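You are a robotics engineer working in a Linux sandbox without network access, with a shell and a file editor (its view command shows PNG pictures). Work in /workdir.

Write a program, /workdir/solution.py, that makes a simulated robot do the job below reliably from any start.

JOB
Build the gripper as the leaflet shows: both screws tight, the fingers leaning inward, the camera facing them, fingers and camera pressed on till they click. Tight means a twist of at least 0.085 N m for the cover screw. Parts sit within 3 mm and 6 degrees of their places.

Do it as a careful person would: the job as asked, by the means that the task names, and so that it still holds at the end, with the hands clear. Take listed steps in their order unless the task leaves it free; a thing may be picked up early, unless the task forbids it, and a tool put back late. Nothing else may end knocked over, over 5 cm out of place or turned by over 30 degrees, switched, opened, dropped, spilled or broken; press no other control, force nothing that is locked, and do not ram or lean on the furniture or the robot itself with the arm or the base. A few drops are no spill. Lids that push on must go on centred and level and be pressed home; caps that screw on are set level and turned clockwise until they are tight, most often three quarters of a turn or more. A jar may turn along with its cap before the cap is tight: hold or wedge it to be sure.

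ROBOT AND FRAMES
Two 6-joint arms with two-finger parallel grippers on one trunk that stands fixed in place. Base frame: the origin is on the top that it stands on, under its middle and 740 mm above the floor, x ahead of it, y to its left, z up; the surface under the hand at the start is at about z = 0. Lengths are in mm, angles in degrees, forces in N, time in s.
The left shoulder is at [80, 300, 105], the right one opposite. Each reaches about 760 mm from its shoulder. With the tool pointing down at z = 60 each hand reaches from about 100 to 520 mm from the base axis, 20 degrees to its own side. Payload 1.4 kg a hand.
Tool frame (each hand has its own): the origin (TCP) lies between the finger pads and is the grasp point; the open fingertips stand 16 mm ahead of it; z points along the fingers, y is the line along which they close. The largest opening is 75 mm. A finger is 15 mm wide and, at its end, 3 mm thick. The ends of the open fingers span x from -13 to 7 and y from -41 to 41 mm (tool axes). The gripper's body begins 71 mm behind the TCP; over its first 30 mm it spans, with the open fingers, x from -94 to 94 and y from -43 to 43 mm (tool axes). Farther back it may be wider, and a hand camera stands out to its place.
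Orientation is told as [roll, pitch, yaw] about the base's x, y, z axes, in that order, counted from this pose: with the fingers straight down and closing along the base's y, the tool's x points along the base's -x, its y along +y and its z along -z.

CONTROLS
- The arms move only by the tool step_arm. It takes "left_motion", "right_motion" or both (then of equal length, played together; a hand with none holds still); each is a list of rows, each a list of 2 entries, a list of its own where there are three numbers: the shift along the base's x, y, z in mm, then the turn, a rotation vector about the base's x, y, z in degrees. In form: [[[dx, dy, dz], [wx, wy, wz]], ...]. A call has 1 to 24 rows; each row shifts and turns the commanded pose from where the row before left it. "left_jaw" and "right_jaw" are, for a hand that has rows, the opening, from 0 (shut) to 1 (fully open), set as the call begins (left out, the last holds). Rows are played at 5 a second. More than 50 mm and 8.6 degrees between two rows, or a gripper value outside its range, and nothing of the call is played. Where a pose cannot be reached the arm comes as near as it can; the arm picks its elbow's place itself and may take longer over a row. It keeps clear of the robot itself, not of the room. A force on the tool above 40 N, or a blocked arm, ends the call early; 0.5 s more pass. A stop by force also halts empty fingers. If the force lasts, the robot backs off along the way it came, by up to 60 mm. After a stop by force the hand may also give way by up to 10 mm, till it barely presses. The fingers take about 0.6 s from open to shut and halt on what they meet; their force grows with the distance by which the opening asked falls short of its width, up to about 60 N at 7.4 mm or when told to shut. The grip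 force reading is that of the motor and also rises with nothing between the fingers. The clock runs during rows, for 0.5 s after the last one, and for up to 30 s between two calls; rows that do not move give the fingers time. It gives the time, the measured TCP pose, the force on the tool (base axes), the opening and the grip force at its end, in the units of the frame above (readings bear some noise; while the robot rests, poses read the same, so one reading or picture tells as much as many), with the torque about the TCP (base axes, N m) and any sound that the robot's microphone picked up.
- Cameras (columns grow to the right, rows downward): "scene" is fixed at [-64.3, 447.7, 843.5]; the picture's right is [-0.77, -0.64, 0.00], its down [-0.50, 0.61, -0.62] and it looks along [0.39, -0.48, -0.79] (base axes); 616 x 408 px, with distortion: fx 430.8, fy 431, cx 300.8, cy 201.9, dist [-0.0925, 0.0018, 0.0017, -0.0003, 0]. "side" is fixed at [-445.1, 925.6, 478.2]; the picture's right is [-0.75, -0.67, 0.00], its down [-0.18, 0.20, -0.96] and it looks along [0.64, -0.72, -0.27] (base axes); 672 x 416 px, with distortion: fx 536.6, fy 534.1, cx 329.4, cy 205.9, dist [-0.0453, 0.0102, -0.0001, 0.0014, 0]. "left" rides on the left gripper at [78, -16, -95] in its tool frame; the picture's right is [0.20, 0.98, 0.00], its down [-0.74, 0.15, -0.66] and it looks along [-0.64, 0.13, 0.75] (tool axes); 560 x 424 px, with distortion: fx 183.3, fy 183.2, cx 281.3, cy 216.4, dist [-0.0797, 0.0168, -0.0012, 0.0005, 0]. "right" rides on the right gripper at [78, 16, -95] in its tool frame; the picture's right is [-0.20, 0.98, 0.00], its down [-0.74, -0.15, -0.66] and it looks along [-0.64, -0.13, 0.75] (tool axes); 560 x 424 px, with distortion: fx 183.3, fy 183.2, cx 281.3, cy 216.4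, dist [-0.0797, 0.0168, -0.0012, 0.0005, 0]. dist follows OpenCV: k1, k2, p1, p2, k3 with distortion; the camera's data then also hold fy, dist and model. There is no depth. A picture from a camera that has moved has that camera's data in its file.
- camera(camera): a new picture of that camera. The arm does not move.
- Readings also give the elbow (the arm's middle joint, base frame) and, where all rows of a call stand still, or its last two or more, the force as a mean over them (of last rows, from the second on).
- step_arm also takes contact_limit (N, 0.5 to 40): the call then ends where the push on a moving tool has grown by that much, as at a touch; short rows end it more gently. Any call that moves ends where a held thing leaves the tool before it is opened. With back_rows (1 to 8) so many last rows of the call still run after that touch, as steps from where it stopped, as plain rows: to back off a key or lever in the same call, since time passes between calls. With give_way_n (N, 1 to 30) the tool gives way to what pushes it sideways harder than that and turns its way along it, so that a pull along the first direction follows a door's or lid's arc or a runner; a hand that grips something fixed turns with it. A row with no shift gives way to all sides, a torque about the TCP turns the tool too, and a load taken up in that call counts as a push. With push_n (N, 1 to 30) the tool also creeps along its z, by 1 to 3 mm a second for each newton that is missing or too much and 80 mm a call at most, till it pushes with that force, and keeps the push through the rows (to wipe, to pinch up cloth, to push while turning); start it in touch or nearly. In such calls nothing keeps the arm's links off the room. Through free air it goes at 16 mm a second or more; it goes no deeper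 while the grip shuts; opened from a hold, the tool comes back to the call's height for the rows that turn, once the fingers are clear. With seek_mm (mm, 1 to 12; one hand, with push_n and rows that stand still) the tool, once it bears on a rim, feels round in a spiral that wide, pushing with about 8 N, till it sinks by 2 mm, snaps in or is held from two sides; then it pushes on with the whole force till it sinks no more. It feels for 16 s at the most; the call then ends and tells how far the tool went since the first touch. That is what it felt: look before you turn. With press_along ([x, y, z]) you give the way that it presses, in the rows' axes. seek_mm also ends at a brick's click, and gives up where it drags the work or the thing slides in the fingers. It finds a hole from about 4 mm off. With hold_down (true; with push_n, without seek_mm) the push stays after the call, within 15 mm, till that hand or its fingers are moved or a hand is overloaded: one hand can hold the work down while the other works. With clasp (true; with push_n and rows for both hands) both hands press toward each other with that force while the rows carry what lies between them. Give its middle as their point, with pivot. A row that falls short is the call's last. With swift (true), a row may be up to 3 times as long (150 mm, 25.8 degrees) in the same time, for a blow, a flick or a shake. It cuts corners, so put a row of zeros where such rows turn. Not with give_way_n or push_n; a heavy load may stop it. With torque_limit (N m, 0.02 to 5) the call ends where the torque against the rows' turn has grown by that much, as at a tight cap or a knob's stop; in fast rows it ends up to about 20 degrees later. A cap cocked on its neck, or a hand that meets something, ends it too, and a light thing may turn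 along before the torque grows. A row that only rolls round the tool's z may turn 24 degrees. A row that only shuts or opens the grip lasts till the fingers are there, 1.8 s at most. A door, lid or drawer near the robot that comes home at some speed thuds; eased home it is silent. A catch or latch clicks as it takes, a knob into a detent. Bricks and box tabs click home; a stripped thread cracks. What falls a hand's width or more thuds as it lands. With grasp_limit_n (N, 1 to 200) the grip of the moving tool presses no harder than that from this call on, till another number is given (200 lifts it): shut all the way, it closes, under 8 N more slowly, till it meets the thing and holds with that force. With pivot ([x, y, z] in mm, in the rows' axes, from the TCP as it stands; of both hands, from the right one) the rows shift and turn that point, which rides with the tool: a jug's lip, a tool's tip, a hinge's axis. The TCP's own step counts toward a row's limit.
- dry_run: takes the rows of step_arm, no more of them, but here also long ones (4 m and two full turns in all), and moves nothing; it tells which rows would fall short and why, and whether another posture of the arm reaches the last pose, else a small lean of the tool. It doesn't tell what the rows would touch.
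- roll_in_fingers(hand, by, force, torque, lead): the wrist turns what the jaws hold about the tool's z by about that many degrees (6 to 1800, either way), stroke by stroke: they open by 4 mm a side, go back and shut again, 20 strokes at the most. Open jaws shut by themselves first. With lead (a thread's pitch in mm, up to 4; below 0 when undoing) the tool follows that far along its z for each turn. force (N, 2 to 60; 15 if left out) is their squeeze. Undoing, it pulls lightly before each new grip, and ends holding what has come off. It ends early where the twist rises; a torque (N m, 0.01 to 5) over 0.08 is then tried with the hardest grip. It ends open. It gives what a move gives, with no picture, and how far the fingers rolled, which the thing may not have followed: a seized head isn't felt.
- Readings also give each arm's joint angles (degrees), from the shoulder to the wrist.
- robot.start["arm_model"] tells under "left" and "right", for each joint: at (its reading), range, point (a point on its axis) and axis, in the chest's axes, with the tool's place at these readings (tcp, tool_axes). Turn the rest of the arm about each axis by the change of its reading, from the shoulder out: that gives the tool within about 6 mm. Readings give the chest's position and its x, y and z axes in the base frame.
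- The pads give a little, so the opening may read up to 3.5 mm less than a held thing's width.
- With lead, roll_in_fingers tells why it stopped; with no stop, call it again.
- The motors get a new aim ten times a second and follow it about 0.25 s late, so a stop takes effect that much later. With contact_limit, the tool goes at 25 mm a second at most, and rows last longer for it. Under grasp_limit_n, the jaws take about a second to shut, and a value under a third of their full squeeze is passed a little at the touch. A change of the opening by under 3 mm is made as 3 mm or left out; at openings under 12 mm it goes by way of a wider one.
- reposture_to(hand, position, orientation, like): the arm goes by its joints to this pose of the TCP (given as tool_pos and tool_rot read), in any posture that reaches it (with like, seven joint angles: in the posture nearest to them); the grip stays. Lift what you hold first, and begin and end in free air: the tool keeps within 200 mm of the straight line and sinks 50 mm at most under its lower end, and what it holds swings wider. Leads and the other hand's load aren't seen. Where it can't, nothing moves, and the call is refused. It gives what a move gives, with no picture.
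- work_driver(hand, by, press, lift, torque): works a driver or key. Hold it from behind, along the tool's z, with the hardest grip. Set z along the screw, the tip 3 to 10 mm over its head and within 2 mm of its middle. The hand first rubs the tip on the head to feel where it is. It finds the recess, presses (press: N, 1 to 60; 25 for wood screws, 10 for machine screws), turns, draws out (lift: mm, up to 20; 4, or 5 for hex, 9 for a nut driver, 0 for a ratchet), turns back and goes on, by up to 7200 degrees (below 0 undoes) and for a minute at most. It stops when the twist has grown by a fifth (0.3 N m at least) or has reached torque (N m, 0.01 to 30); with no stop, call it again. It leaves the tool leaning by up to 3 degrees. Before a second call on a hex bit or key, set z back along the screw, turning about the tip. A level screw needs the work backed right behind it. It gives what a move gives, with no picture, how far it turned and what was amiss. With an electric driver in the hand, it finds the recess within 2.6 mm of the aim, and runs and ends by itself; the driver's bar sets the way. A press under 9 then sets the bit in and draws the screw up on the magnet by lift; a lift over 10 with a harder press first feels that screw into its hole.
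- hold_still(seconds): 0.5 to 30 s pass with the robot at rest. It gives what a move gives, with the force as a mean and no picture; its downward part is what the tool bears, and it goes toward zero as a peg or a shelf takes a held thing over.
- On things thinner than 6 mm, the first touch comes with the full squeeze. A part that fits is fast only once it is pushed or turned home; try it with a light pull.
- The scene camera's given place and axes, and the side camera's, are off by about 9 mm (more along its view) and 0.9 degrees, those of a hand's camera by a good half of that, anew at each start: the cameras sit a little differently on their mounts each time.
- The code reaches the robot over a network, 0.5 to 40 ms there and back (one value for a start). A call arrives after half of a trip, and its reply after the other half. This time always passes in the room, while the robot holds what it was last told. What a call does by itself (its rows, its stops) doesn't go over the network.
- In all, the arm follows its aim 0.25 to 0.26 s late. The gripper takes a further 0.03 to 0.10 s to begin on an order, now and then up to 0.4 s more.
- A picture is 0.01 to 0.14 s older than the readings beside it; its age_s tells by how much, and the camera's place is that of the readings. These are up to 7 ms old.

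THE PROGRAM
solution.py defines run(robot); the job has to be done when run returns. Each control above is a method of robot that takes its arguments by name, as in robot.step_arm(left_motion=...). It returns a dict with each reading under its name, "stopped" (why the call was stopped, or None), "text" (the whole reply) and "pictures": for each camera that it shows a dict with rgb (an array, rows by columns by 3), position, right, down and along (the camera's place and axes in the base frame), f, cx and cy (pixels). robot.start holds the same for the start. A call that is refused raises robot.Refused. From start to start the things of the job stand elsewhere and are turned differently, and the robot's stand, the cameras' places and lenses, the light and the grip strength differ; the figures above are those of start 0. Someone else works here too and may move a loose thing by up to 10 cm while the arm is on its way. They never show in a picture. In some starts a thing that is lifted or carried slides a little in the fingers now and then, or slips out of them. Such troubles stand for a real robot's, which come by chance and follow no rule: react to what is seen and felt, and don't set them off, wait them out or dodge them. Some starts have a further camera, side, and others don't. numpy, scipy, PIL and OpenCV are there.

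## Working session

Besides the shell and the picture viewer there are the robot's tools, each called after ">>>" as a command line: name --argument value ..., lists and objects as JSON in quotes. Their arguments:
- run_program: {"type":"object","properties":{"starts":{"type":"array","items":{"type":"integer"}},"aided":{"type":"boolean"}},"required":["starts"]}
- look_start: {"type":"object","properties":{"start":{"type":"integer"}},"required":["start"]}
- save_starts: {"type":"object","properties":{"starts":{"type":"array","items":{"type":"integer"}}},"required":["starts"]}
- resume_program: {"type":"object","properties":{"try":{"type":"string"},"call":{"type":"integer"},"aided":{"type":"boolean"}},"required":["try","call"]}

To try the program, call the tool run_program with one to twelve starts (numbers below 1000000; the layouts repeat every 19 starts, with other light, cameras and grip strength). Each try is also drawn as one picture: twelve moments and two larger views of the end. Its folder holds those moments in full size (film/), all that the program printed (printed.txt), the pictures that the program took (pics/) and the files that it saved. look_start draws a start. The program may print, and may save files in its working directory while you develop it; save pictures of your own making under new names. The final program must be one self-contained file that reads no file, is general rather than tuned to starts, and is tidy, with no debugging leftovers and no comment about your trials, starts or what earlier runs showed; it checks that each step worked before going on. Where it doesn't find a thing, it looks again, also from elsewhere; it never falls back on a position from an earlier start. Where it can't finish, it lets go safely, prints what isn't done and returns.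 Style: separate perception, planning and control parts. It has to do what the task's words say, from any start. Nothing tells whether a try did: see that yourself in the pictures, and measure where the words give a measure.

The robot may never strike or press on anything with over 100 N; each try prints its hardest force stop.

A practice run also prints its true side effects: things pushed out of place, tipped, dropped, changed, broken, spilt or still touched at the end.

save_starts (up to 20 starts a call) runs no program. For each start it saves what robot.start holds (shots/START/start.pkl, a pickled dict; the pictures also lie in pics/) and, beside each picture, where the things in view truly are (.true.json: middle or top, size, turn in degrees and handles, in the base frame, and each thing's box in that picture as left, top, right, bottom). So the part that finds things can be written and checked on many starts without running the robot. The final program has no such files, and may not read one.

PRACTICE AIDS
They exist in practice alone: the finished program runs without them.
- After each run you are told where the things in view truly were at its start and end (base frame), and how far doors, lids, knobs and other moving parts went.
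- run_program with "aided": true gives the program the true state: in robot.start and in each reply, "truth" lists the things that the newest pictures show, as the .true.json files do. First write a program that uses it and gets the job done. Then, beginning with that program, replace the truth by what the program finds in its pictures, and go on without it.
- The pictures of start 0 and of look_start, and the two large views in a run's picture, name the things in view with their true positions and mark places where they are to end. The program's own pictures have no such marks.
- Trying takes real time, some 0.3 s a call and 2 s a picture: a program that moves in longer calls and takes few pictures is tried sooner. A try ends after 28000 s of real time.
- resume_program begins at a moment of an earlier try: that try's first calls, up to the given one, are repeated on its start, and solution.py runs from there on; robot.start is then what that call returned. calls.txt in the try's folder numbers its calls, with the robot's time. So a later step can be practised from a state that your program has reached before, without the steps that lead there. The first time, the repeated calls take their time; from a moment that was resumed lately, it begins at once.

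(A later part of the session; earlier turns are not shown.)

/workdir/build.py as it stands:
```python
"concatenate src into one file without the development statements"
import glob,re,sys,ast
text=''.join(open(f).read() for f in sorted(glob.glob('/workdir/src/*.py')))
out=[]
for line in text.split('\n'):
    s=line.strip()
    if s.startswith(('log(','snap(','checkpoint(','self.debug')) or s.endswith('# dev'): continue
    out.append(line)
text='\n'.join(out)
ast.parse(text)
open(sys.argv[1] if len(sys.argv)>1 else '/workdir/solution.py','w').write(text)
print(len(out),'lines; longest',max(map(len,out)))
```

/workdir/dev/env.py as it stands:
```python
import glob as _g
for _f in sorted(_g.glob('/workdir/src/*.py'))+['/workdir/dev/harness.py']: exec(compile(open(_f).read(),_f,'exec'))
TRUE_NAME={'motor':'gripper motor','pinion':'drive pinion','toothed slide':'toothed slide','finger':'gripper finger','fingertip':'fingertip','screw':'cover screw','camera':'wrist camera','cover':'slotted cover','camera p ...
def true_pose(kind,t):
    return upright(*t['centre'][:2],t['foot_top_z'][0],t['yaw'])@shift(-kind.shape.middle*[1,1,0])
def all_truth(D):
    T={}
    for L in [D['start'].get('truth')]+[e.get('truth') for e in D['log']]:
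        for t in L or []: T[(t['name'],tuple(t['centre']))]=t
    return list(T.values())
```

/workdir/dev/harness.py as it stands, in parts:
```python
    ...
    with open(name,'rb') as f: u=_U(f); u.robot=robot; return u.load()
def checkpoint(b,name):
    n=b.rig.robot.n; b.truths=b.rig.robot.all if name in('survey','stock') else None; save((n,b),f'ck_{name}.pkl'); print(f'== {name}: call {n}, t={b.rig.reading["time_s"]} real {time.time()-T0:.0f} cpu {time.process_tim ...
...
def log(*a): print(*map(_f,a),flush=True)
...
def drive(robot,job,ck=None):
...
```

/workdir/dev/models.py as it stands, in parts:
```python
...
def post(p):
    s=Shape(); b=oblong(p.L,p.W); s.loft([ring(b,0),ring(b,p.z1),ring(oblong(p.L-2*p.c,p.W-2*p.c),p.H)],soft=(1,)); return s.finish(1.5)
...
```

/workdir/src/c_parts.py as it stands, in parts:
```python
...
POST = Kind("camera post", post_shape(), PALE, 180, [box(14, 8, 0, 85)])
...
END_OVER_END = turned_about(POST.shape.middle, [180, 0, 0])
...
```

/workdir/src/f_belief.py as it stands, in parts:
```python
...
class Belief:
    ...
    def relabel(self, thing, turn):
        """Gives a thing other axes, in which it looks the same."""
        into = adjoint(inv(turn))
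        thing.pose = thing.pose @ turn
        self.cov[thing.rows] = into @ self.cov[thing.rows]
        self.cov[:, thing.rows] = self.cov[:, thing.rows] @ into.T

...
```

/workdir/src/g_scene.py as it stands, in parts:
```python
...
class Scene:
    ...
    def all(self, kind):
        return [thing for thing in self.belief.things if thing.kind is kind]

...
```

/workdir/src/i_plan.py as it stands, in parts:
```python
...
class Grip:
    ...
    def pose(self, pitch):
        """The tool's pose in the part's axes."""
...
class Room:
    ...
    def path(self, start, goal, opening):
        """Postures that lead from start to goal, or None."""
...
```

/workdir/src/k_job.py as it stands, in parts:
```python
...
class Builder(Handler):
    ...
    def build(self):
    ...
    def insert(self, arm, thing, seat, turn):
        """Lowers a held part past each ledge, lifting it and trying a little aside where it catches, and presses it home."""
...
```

View /tmp/a.png

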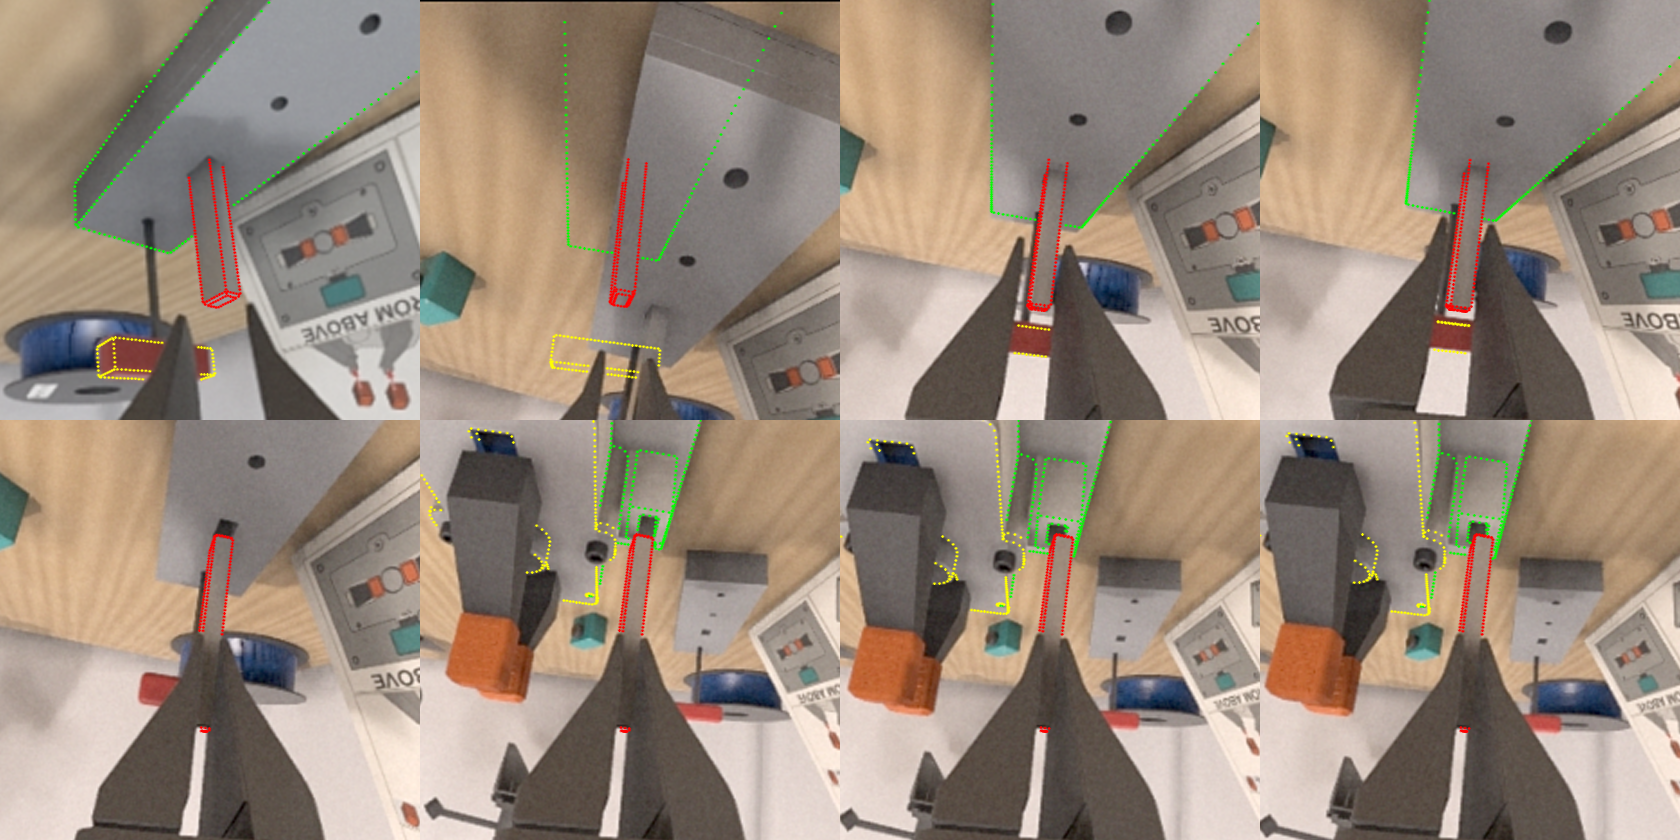

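```bash
cd /workdir; cat > solution.py <<'E'
import sys; sys.path.insert(0,'/workdir/dev')
from env import *
def job(b):
    stock=b.take_stock
    def hacked():
        stock(); post=b.scene.all(POST)[0]
        if post.pose[1,3]<-150: b.belief.relabel(post,END_OVER_END); post.company=(); log('HACK')
        del b.take_stock
    b.take_stock=hacked
    b.build()
def run(robot):
    drive(robot,job)
E
sed -i 's/^def checkpoint(b,name):/def checkpoint(b,name):\n    if "take_stock" in b.__dict__: return/' dev/harness.py; python build.py /tmp/x.py; python dev/lint.py /tmp/x.py; awk 'length>125' /tmp/x.py
```

```text
2785 lines; longest 125
unused def run 2776
```

>>> run_program --starts '[202,205]' --aided true

```text
start 202: the program ran to its end; ended at 1309 s after 777 calls; force stops 0; side effects: none; picture: runs/050_start202/film.png
truly, at the start (base frame, mm): gripper motor middle [378.0, -10.0, 19.0], turned 89.0 degrees; drive pinion middle [364.0, 330.0, 5.0], turned -142.0 degrees; toothed slide middle [395.0, 425.0, 14.0], turned -76.0 degrees; toothed slide middle [489.0, 354.0, 14.0], turned 177.0 degrees; slotted cover middle [280.0, 207.0, 8.0], turned 33.0 degrees; fingertip middle [260.0, -165.0, 12.0], turned -112.0 degrees; fingertip middle [500.0, -178.0, 12.0], turned -168.0 degrees; camera post middle [514.0, -49.0, 47.0], turned -80.0 degrees; cover screw middle [235.0, -22.0, 9.0], turned -128.0 degrees; cover screw middle [253.0, -67.0, 9.0], turned -9.0 degrees; gripper finger middle [432.0, 233.0, 30.0], turned -44.0 degrees; gripper finger middle [407.0, -240.0, 30.0], turned 180.0 degrees; wrist camera middle [390.0, -126.0, 17.0], turned -130.0 degrees; t-handle hex key middle [522.0, -95.0, 57.0], turned -80.0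 degrees; filament spool middle [665.0, -350.0, 31.0], turned -71.0 degrees; tool holder middle [512.0, -34.0, 13.0], turned -80.0 degrees
truly, at the end (base frame, mm): gripper motor middle [380.0, 120.0, 43.0], turned 89.0 degrees; drive pinion middle [380.0, 120.0, 57.0], turned 88.0 degrees; toothed slide middle [372.0, 108.0, 66.0], turned -90.0 degrees; toothed slide middle [388.0, 133.0, 66.0], turned 89.0 degrees; slotted cover middle [380.0, 120.0, 71.0], turned -90.0 degrees; fingertip middle [380.0, 104.0, 125.0], turned -90.0 degrees; fingertip middle [380.0, 138.0, 125.0], turned -91.0 degrees; camera post middle [433.0, 120.0, 75.0], turned -89.0 degrees; cover screw middle [412.0, 120.0, 64.0], turned 94.0 degrees; cover screw middle [348.0, 120.0, 64.0], turned -149.0 degrees; gripper finger middle [380.0, 92.0, 98.0], turned -91.0 degrees; gripper finger middle [380.0, 150.0, 98.0], turned 89.0 degrees; wrist camera middle [429.0, 120.0, 124.0], turned -89.0 degrees; t-handle hex key middle [528.0, -93.0, 57.0], turned -80.0 degrees; filament spool middle [665.0, -350.0, 31.0], turned -71.0 degrees; parts bin middle [655.0, 470.0, 63.0], turned -90.0 degrees
drift (-1.15,-1.15,-1.58,-0.96,-1.50,-0.92) ((-1.00,-1.00,-1.50),(-5.00))
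drift (-0.86,-0.24,-1.35,-0.02,-1.25,0.09) ((-0.50,-0.50,-0.50),(-3.00))
drift (-0.89,0.08,-1.42,0.32,-1.29,0.49) ((-0.50,-0.50,0.00),(-2.00))
drift (-0.78,0.20,-1.31,0.43,-1.16,0.60) ((-0.50,0.00,0.00),(-2.00))
* FINISHED
["== centreslides: call 776, t=1305.2 real 1704 cpu 79 wait {'step_arm': 1470.6, 'camera': 156.5}"]

start 205: the program ran to its end; ended at 2048 s after 1042 calls; force stops 0; side effects: none; picture: runs/050_start205/film.png
truly, at the start (base frame, mm): gripper motor middle [508.0, -63.0, 19.0], turned -71.0 degrees; drive pinion middle [274.0, -34.0, 5.0], turned 135.0 degrees; toothed slide middle [366.0, 175.0, 14.0], turned 162.0 degrees; toothed slide middle [280.0, 203.0, 14.0], turned 37.0 degrees; slotted cover middle [330.0, 309.0, 8.0], turned 20.0 degrees; fingertip middle [430.0, 252.0, 12.0], turned -133.0 degrees; fingertip middle [310.0, 124.0, 12.0], turned 117.0 degrees; camera post middle [482.0, -230.0, 47.0], turned -89.0 degrees; cover screw middle [447.0, 148.0, 17.0], turned 62.0 degrees; cover screw middle [551.0, -198.0, 9.0], turned -118.0 degrees; gripper finger middle [272.0, 41.0, 30.0], turned 75.0 degrees; gripper finger middle [361.0, -39.0, 30.0], turned 44.0 degrees; wrist camera middle [360.0, -152.0, 17.0], turned -59.0 degrees; t-handle hex key middle [482.0, -277.0, 57.0], turned -89.0 degrees; tool holder middle [482.0, -215.0, 13.0], turned -89.0 degrees; filament spool middle [665.0, -400.0, 31.0], turned -71.0 degrees
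truly, at the end (base frame, mm): gripper motor middle [380.0, 70.0, 43.0], turned -90.0 degrees; drive pinion middle [380.0, 71.0, 57.0], turned 90.0 degrees; toothed slide middle [388.0, 84.0, 66.0], turned 90.0 degrees; toothed slide middle [372.0, 58.0, 66.0], turned -89.0 degrees; slotted cover middle [380.0, 70.0, 71.0], turned -90.0 degrees; fingertip middle [380.0, 54.0, 125.0], turned 91.0 degrees; fingertip middle [380.0, 88.0, 125.0], turned 89.0 degrees; camera post middle [433.0, 70.0, 75.0], turned 90.0 degrees; cover screw middle [412.0, 70.0, 64.0], turned -84.0 degrees; cover screw middle [348.0, 70.0, 64.0], turned -175.0 degrees; gripper finger middle [380.0, 42.0, 98.0], turned -89.0 degrees; gripper finger middle [380.0, 100.0, 98.0], turned 90.0 degrees; wrist camera middle [429.0, 70.0, 124.0], turned -90.0 degrees; t-handle hex key middle [482.0, -277.0, 57.0], turned -89.0 degrees; tool holder middle [481.0, -215.0, 13.0], turned -89.0 degrees; parts bin middle [655.0, 420.0, 63.0], turned -90.0 degrees
Trying to fit the camera: it does not click.
Trying to fit the camera: no hand can take it there.
drift (0.71,1.17,0.50,1.33,0.48,1.36) ((0.50,0.50,0.50),(6.00))
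drift (0.29,1.05,0.08,1.20,0.05,1.24) ((0.50,0.50,0.50),(4.00))
drift (-0.57,0.97,-0.79,1.12,-0.84,1.14) ((0.00,0.00,0.00),(0.00))
* FINISHED
["== centreslides: call 1041, t=2042.9 real 2687 cpu 283 wait {'step_arm': 2174.8, 'camera': 233.2}"]
```

```bash
cd /workdir && python build.py && python dev/lint.py solution.py; awk 'length>125' solution.py | head; wc -l solution.py; cp solution.py keep/v4.py; rm -rf keep/src_v4; cp -r src keep/src_v4; grep -n "log(\|snap(\|checkpoint\|debug\|# dev" solution.py | head; tail -40 solution.py
```

```text
2785 lines; longest 125
unused def run 2776
2784 solution.py
673:            logs = np.log(smooth + 10)
        self.loosen_slides(1.5)
        pictures = self.views(np.vstack([seat.thing.points for seat in tips]), CLOSE_BY, 3)
        if not sum(bool(self.scene.follow(thing, picture)) for picture in pictures for thing in things):
            raise Trouble("the fingers are not to be seen")
        return np.mean([(inv(self.scene.housing.pose @ seat.nominal) @ seat.thing.pose)[0, 3] for seat in tips])

    def centre(self):
        """Pressing parts on shifts the slides: leads them back to their places by a fingertip."""
        play, drift = 0.7, 0.0
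        for _ in range(6):
            before, drift = drift, self.slides_drift()
            play = max(play + 0.6 * np.sign(before * drift), 0.3)
            tip, hold = self.planner.best_hold(self.scene.all(TIP), across(11, 10, y=18))
            if abs(drift) < 0.4 or not tip:
                return
            arm = self.arms[hold.hand]
            self.go(arm, shift([0, 0, 30]) @ tip.pose @ hold.pose, hold.grip.opening)
            self.look(arm.hand, tip)
            if self.close_on(tip, hold):
                arm.creep(-np.sign(drift) * tip.pose[:3, 0], abs(drift) + play)
            self.empty_hands()

    def withdraw(self):
        """Leaves both hands empty and clear of everything."""
        for step in (self.empty_hands, self.empty_hands, *(partial(self.park, arm) for arm in self.arms.values())):
            try:
                step()
            except MISHAPS as trouble:
                print(trouble)


def run(robot):
    builder = Builder(robot)
    try:
        builder.build()
    except (Hopeless, *MISHAPS) as trouble:
        print(f"Not finished, as {trouble}. Still to do: {', '.join(builder.todo)}.")
    else:
        print("The gripper is built.")
    builder.withdraw()
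```

>>> run_program --starts '[207,208,209,210,211]'

```text
start 207: the program ran to its end; ended at 1402 s after 802 calls; force stops 0; side effects: none; picture: runs/051_start207/film.png
truly, at the start (base frame, mm): gripper motor middle [282.0, 116.0, 19.0], turned -153.0 degrees; drive pinion middle [510.0, 212.0, 5.0], turned 65.0 degrees; toothed slide middle [228.0, 293.0, 14.0], turned -32.0 degrees; toothed slide middle [306.0, 494.0, 14.0], turned -145.0 degrees; slotted cover middle [453.0, 333.0, 8.0], turned 63.0 degrees; fingertip middle [464.0, 182.0, 12.0], turned 83.0 degrees; fingertip middle [551.0, -177.0, 12.0], turned -112.0 degrees; camera post middle [460.0, -120.0, 47.0], turned -102.0 degrees; cover screw middle [216.0, -86.0, 9.0], turned 40.0 degrees; cover screw middle [349.0, -76.0, 9.0], turned -120.0 degrees; gripper finger middle [221.0, 69.0, 30.0], turned -80.0 degrees; gripper finger middle [379.0, -144.0, 30.0], turned -4.0 degrees; wrist camera middle [321.0, 22.0, 17.0], turned 127.0 degrees; t-handle hex key middle [451.0, -166.0, 57.0], turned -102.0 degrees; tool holder middle [463.0, -105.0, 13.0], turned -102.0 degrees; filament spool middle [665.0, -350.0, 31.0], turned -71.0 degrees
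truly, at the end (base frame, mm): gripper motor middle [380.0, 120.0, 43.0], turned 90.0 degrees; drive pinion middle [380.0, 119.0, 57.0], turned -1.0 degrees; toothed slide middle [372.0, 106.0, 66.0], turned -90.0 degrees; toothed slide middle [388.0, 132.0, 66.0], turned 90.0 degrees; slotted cover middle [380.0, 120.0, 71.0], turned -90.0 degrees; fingertip middle [380.0, 102.0, 125.0], turned 90.0 degrees; fingertip middle [380.0, 136.0, 125.0], turned -89.0 degrees; camera post middle [433.0, 120.0, 75.0], turned -90.0 degrees; cover screw middle [412.0, 120.0, 64.0], turned 96.0 degrees; gripper finger middle [380.0, 90.0, 98.0], turned -90.0 degrees; gripper finger middle [380.0, 148.0, 98.0], turned 90.0 degrees; wrist camera middle [429.0, 120.0, 124.0], turned -90.0 degrees; t-handle hex key middle [451.0, -166.0, 57.0], turned -102.0 degrees; tool holder middle [463.0, -105.0, 13.0], turned -102.0 degrees; filament spool middle [665.0, -350.0, 31.0], turned -71.0 degrees; parts bin middle [655.0, 470.0, 63.0], turned -90.0 degrees
Trying to fit the motor: it is not where it was.
Done: fit the motor.
Done: fit the pinion.
Done: fit the first slide.
Done: fit the second slide.
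Done: fit the cover.
Done: fit the first screw.
Done: tighten the first screw.
Done: fit the second screw.
Done: tighten the second screw.
Done: fit the first finger.
Done: fit the second finger.
Done: fit the first fingertip.
Done: fit the second fingertip.
Done: fit the camera post.
Done: fit the camera.
Done: centre the slides.
The gripper is built.

start 208: the program ran to its end; ended at 1390 s after 839 calls; force stops 0; side effects: none; picture: runs/051_start208/film.png
truly, at the start (base frame, mm): gripper motor middle [321.0, 88.0, 19.0], turned -54.0 degrees; drive pinion middle [147.0, -58.0, 5.0], turned -60.0 degrees; toothed slide middle [250.0, 23.0, 14.0], turned 98.0 degrees; toothed slide middle [194.0, 254.0, 14.0], turned -61.0 degrees; slotted cover middle [334.0, 205.0, 8.0], turned 141.0 degrees; fingertip middle [467.0, -368.0, 12.0], turned 72.0 degrees; fingertip middle [142.0, -231.0, 12.0], turned -132.0 degrees; camera post middle [371.0, -400.0, 47.0], turned -86.0 degrees; cover screw middle [453.0, -195.0, 9.0], turned 7.0 degrees; gripper finger middle [144.0, -168.0, 30.0], turned 78.0 degrees; gripper finger middle [437.0, -113.0, 30.0], turned -130.0 degrees; wrist camera middle [289.0, -217.0, 17.0], turned 0.0 degrees; tool holder middle [370.0, -386.0, 13.0], turned -86.0 degrees; t-handle hex key middle [375.0, -447.0, 57.0], turned -86.0 degrees; parts bin middle [605.0, 270.0, 63.0], turned -90.0 degrees; parts bin middle [605.0, 430.0, 63.0], turned -88.0 degrees
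truly, at the end (base frame, mm): gripper motor middle [330.0, -80.0, 43.0], turned -90.0 degrees; drive pinion middle [329.0, -80.0, 57.0], turned -179.0 degrees; toothed slide middle [337.0, -67.0, 66.0], turned 91.0 degrees; toothed slide middle [322.0, -93.0, 66.0], turned -90.0 degrees; slotted cover middle [330.0, -80.0, 71.0], turned 90.0 degrees; fingertip middle [329.0, -97.0, 125.0], turned 90.0 degrees; fingertip middle [329.0, -63.0, 125.0], turned -89.0 degrees; camera post middle [383.0, -80.0, 75.0], turned -90.0 degrees; cover screw middle [362.0, -80.0, 64.0], turned -134.0 degrees; cover screw middle [298.0, -80.0, 64.0], turned -102.0 degrees; gripper finger middle [329.0, -51.0, 98.0], turned 91.0 degrees; gripper finger middle [330.0, -109.0, 98.0], turned -90.0 degrees; wrist camera middle [379.0, -80.0, 124.0], turned -91.0 degrees; t-handle hex key middle [375.0, -447.0, 57.0], turned -86.0 degrees; tool holder middle [370.0, -386.0, 13.0], turned -86.0 degrees; parts bin middle [605.0, 430.0, 63.0], turned -88.0 degrees
Done: fit the motor.
Done: fit the pinion.
Done: fit the first slide.
Done: fit the second slide.
Done: fit the cover.
Done: fit the first screw.
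Done: tighten the first screw.
Done: fit the second screw.
Done: tighten the second screw.
Done: fit the first finger.
Done: fit the second finger.
Done: fit the first fingertip.
Done: fit the second fingertip.
Done: fit the camera post.
Done: fit the camera.
Done: centre the slides.
The gripper is built.

start 209: the program ran to its end; ended at 1876 s after 1103 calls; force stops 0; side effects: none; picture: runs/051_start209/film.png
truly, at the start (base frame, mm): gripper motor middle [380.0, 358.0, 19.0], turned -7.0 degrees; drive pinion middle [140.0, 89.0, 5.0], turned -9.0 degrees; toothed slide middle [242.0, 30.0, 14.0], turned -165.0 degrees; toothed slide middle [410.0, 124.0, 14.0], turned -12.0 degrees; slotted cover middle [281.0, 237.0, 8.0], turned 162.0 degrees; fingertip middle [450.0, 7.0, 12.0], turned -83.0 degrees; fingertip middle [496.0, -232.0, 12.0], turned 116.0 degrees; camera post middle [389.0, -215.0, 47.0], turned -98.0 degrees; cover screw middle [368.0, -25.0, 17.0], turned -172.0 degrees; cover screw middle [327.0, -348.0, 9.0], turned 89.0 degrees; gripper finger middle [407.0, 221.0, 30.0], turned 158.0 degrees; gripper finger middle [252.0, -217.0, 30.0], turned 128.0 degrees; wrist camera middle [122.0, -187.0, 17.0], turned -36.0 degrees; t-handle hex key middle [380.0, -260.0, 57.0], turned -99.0 degrees; tool holder middle [391.0, -200.0, 13.0], turned -98.0 degrees; parts bin middle [605.0, 370.0, 63.0], turned -90.0 degrees
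truly, at the end (base frame, mm): gripper motor middle [330.0, 20.0, 43.0], turned -90.0 degrees; drive pinion middle [330.0, 19.0, 57.0], turned -90.0 degrees; toothed slide middle [338.0, 32.0, 66.0], turned 91.0 degrees; toothed slide middle [323.0, 6.0, 66.0], turned -89.0 degrees; slotted cover middle [330.0, 20.0, 71.0], turned -90.0 degrees; fingertip middle [330.0, 2.0, 125.0], turned 91.0 degrees; fingertip middle [330.0, 36.0, 125.0], turned -90.0 degrees; camera post middle [383.0, 20.0, 75.0], turned -91.0 degrees; cover screw middle [298.0, 20.0, 64.0], turned 91.0 degrees; cover screw middle [362.0, 20.0, 64.0], turned 52.0 degrees; gripper finger middle [330.0, 48.0, 98.0], turned 91.0 degrees; gripper finger middle [330.0, -10.0, 98.0], turned -89.0 degrees; wrist camera middle [379.0, 20.0, 124.0], turned -91.0 degrees; t-handle hex key middle [380.0, -260.0, 57.0], turned -99.0 degrees; tool holder middle [391.0, -200.0, 13.0], turned -98.0 degrees; parts bin middle [605.0, 370.0, 63.0], turned -90.0 degrees
Done: fit the motor.
Done: fit the pinion.
Done: fit the first slide.
Done: fit the second slide.
Done: fit the cover.
Done: fit the first screw.
Done: tighten the first screw.
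Done: fit the second screw.
Done: tighten the second screw.
Done: fit the first finger.
Done: fit the second finger.
Trying to fit the first fingertip: it does not go in.
Trying to fit the first fingertip: it does not go in.
Done: fit the first fingertip.
Done: fit the second fingertip.
Done: fit the camera post.
Done: fit the camera.
Done: centre the slides.
The gripper is built.

start 210: the program ran to its end; ended at 1362 s after 824 calls; force stops 0; side effects: none; picture: runs/051_start210/film.png
truly, at the start (base frame, mm): gripper motor middle [226.0, 126.0, 19.0], turned -125.0 degrees; drive pinion middle [474.0, -42.0, 5.0], turned -14.0 degrees; toothed slide middle [355.0, 155.0, 14.0], turned 109.0 degrees; toothed slide middle [470.0, 203.0, 14.0], turned -128.0 degrees; slotted cover middle [274.0, 295.0, 8.0], turned -170.0 degrees; fingertip middle [223.0, 34.0, 12.0], turned -145.0 degrees; fingertip middle [430.0, -146.0, 12.0], turned -129.0 degrees; camera post middle [502.0, -229.0, 47.0], turned -91.0 degrees; cover screw middle [508.0, -104.0, 9.0], turned -31.0 degrees; cover screw middle [488.0, 25.0, 9.0], turned -18.0 degrees; gripper finger middle [394.0, -331.0, 30.0], turned 33.0 degrees; gripper finger middle [356.0, -112.0, 30.0], turned 120.0 degrees; wrist camera middle [294.0, -245.0, 17.0], turned 161.0 degrees; t-handle hex key middle [501.0, -276.0, 57.0], turned -91.0 degrees; tool holder middle [502.0, -214.0, 13.0], turned -91.0 degrees; parts bin middle [655.0, 370.0, 63.0], turned -90.0 degrees
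truly, at the end (base frame, mm): gripper motor middle [380.0, 20.0, 43.0], turned 90.0 degrees; drive pinion middle [380.0, 19.0, 57.0], turned -90.0 degrees; toothed slide middle [388.0, 32.0, 66.0], turned 90.0 degrees; toothed slide middle [372.0, 6.0, 66.0], turned -90.0 degrees; slotted cover middle [380.0, 20.0, 71.0], turned 90.0 degrees; fingertip middle [380.0, 2.0, 125.0], turned 90.0 degrees; fingertip middle [380.0, 36.0, 125.0], turned -91.0 degrees; camera post middle [433.0, 20.0, 75.0], turned -90.0 degrees; cover screw middle [348.0, 20.0, 64.0], turned -172.0 degrees; cover screw middle [412.0, 20.0, 64.0], turned -132.0 degrees; gripper finger middle [380.0, 48.0, 98.0], turned 89.0 degrees; gripper finger middle [380.0, -10.0, 98.0], turned -90.0 degrees; wrist camera middle [429.0, 20.0, 124.0], turned -90.0 degrees; t-handle hex key middle [501.0, -276.0, 57.0], turned -91.0 degrees; tool holder middle [502.0, -214.0, 13.0], turned -91.0 degrees; parts bin middle [655.0, 370.0, 63.0], turned -90.0 degrees
Done: fit the motor.
Done: fit the pinion.
Done: fit the first slide.
Done: fit the second slide.
Done: fit the cover.
Done: fit the first screw.
Done: tighten the first screw.
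Done: fit the second screw.
Done: tighten the second screw.
Done: fit the first finger.
Done: fit the second finger.
Done: fit the first fingertip.
Done: fit the second fingertip.
Done: fit the camera post.
Done: fit the camera.
Done: centre the slides.
The gripper is built.

start 211: the program ran to its end; ended at 1233 s after 689 calls; force stops 0; side effects: none; picture: runs/051_start211/film.png
truly, at the start (base frame, mm): gripper motor middle [220.0, 38.0, 19.0], turned 108.0 degrees; drive pinion middle [168.0, 183.0, 5.0], turned 70.0 degrees; toothed slide middle [212.0, -194.0, 14.0], turned -164.0 degrees; toothed slide middle [376.0, 89.0, 14.0], turned 102.0 degrees; slotted cover middle [343.0, 227.0, 8.0], turned -91.0 degrees; fingertip middle [221.0, -131.0, 12.0], turned 75.0 degrees; fingertip middle [203.0, -40.0, 12.0], turned -174.0 degrees; camera post middle [451.0, -300.0, 47.0], turned -101.0 degrees; cover screw middle [266.0, 5.0, 9.0], turned 128.0 degrees; cover screw middle [393.0, -35.0, 17.0], turned -143.0 degrees; gripper finger middle [254.0, -375.0, 30.0], turned 6.0 degrees; gripper finger middle [358.0, -214.0, 30.0], turned 37.0 degrees; wrist camera middle [483.0, -80.0, 17.0], turned -74.0 degrees; t-handle hex key middle [442.0, -346.0, 57.0], turned -101.0 degrees; tool holder middle [454.0, -285.0, 13.0], turned -101.0 degrees; parts bin middle [605.0, 270.0, 63.0], turned -90.0 degrees
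truly, at the end (base frame, mm): gripper motor middle [330.0, -80.0, 43.0], turned 90.0 degrees; drive pinion middle [330.0, -81.0, 57.0], turned 0.0 degrees; toothed slide middle [323.0, -94.0, 66.0], turned -90.0 degrees; toothed slide middle [337.0, -68.0, 66.0], turned 89.0 degrees; slotted cover middle [330.0, -80.0, 71.0], turned 90.0 degrees; fingertip middle [330.0, -63.0, 125.0], turned 90.0 degrees; fingertip middle [331.0, -98.0, 125.0], turned 90.0 degrees; camera post middle [383.0, -80.0, 75.0], turned -89.0 degrees; cover screw middle [362.0, -80.0, 64.0], turned -4.0 degrees; cover screw middle [298.0, -80.0, 64.0], turned 89.0 degrees; gripper finger middle [331.0, -110.0, 98.0], turned -91.0 degrees; gripper finger middle [330.0, -51.0, 98.0], turned 90.0 degrees; wrist camera middle [379.0, -80.0, 124.0], turned -89.0 degrees; t-handle hex key middle [442.0, -346.0, 57.0], turned -101.0 degrees; tool holder middle [454.0, -285.0, 13.0], turned -101.0 degrees; parts bin middle [605.0, 430.0, 63.0], turned -88.0 degrees
Done: fit the motor.
Done: fit the pinion.
Done: fit the first slide.
Done: fit the second slide.
Done: fit the cover.
Done: fit the first screw.
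Done: tighten the first screw.
Done: fit the second screw.
Done: tighten the second screw.
Done: fit the first finger.
Done: fit the second finger.
Done: fit the first fingertip.
Done: fit the second fingertip.
Done: fit the camera post.
Done: fit the camera.
Done: centre the slides.
The gripper is built.
```

View /workdir/runs/051_start207/film.png

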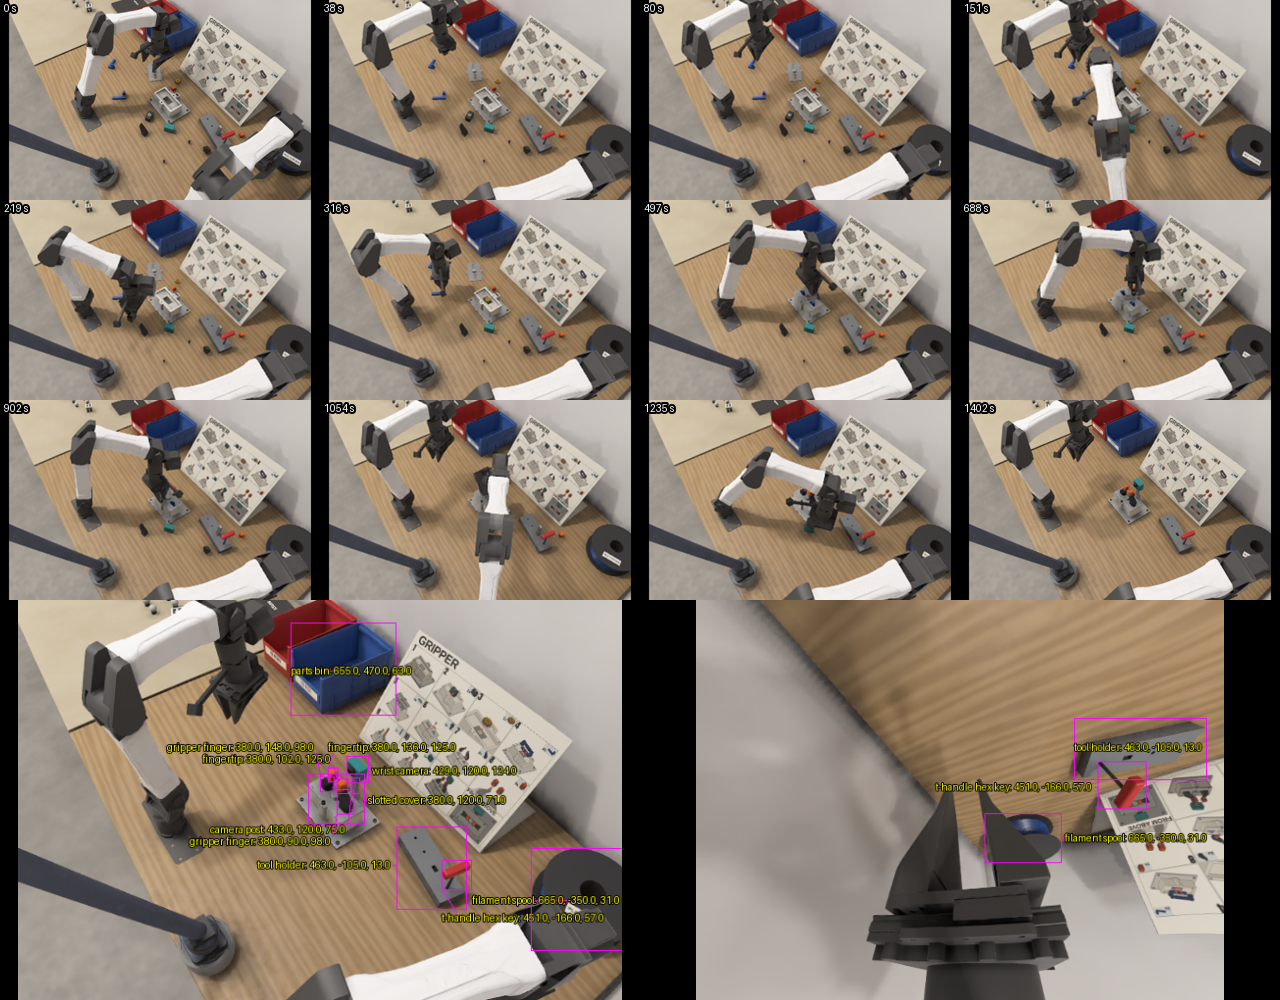

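View /workdir/runs/051_start209/film.png

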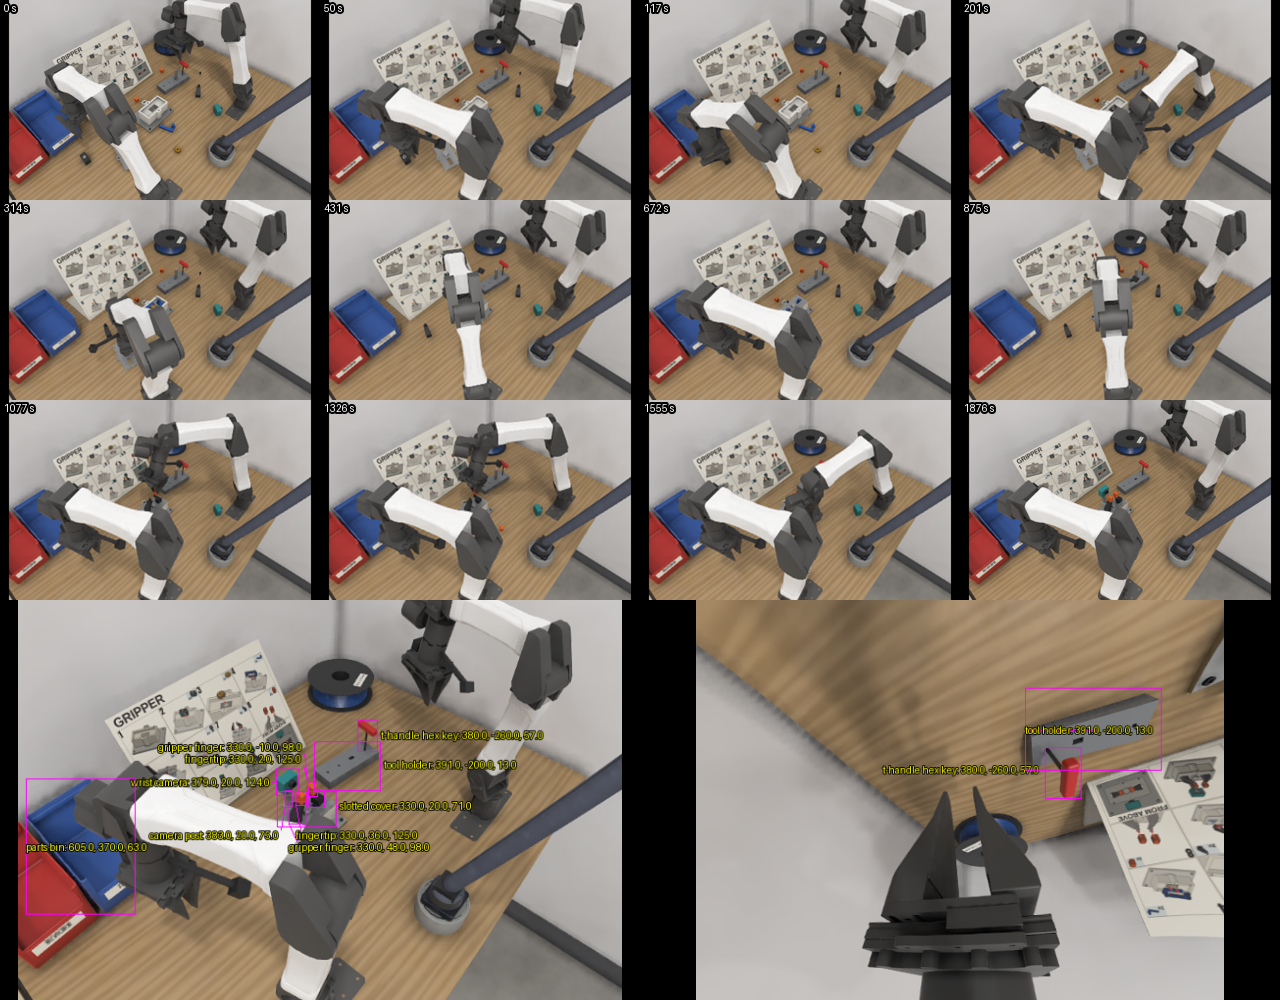

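```bash
cd /workdir; ls runs/051_start207 runs/051_start207/film | head -50; for s in 207 208 209 210 211; do echo == $s; grep -ci "snap\|click" runs/051_start$s/calls.txt; done; head -5 runs/051_start207/calls.txt
```

```text
runs/051_start207:
calls.txt
film
film.png
pics
printed.txt
solution.py

runs/051_start207/film:
00_0s.png
01_38s.png
02_80s.png
03_151s.png
04_219s.png
05_316s.png
06_497s.png
07_688s.png
08_902s.png
09_1054s.png
10_1235s.png
11_1402s.png
== 207
0
== 208
0
== 209
0
== 210
0
== 211
0
1 1.6 s step_arm
2 3.4 s step_arm
3 5.0 s step_arm
4 6.7 s step_arm
5 8.6 s step_arm
```

```bash
cd /workdir && cat dev/t50.py; ls runs/051_start207/pics | tail -20; ls runs/051_start209/pics | wc -l; grep -n "" runs/051_start209/calls.txt | awk '{print $2,$4}' | awk '{t[$2]++} END{for(k in t) print k,t[k]}'; grep -n "roll_in" runs/051_start207/calls.txt
```

```text
from env import *
import sys
run=sys.argv[1]; calls=list(map(int,sys.argv[2].split(',')))
P=pics_by_call(run); ims=[]
for c in calls:
    im=cv2.imread(P[c])[...,::-1].copy(); im=(255*(im/255)**.75).astype(np.uint8)
    if len(sys.argv)>3:
        x0,y0,x1,y1=map(int,sys.argv[3].split(',')); im=cv2.resize(im[y0:y1,x0:x1],None,fx=420/(x1-x0),fy=420/(x1-x0),interpolation=cv2.INTER_CUBIC)
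    else: im=cv2.resize(im,None,fx=.75,fy=.75,interpolation=cv2.INTER_AREA)
    cv2.putText(im,f"{c} {os.path.basename(P[c])[-9:-4]}",(5,18),0,.6,(255,0,0),2); ims.append(im)
sheet(ims,4)
809_left.json
809_left.png
820_left.json
820_left.png
822_left.json
822_left.png
827_right.json
827_right.png
831_left.json
831_left.png
833_left.json
833_left.png
837_left.json
837_left.png
850_left.json
850_left.png
852_left.json
852_left.png
857_right.json
857_right.png
434
camera 213
step_arm 890
```

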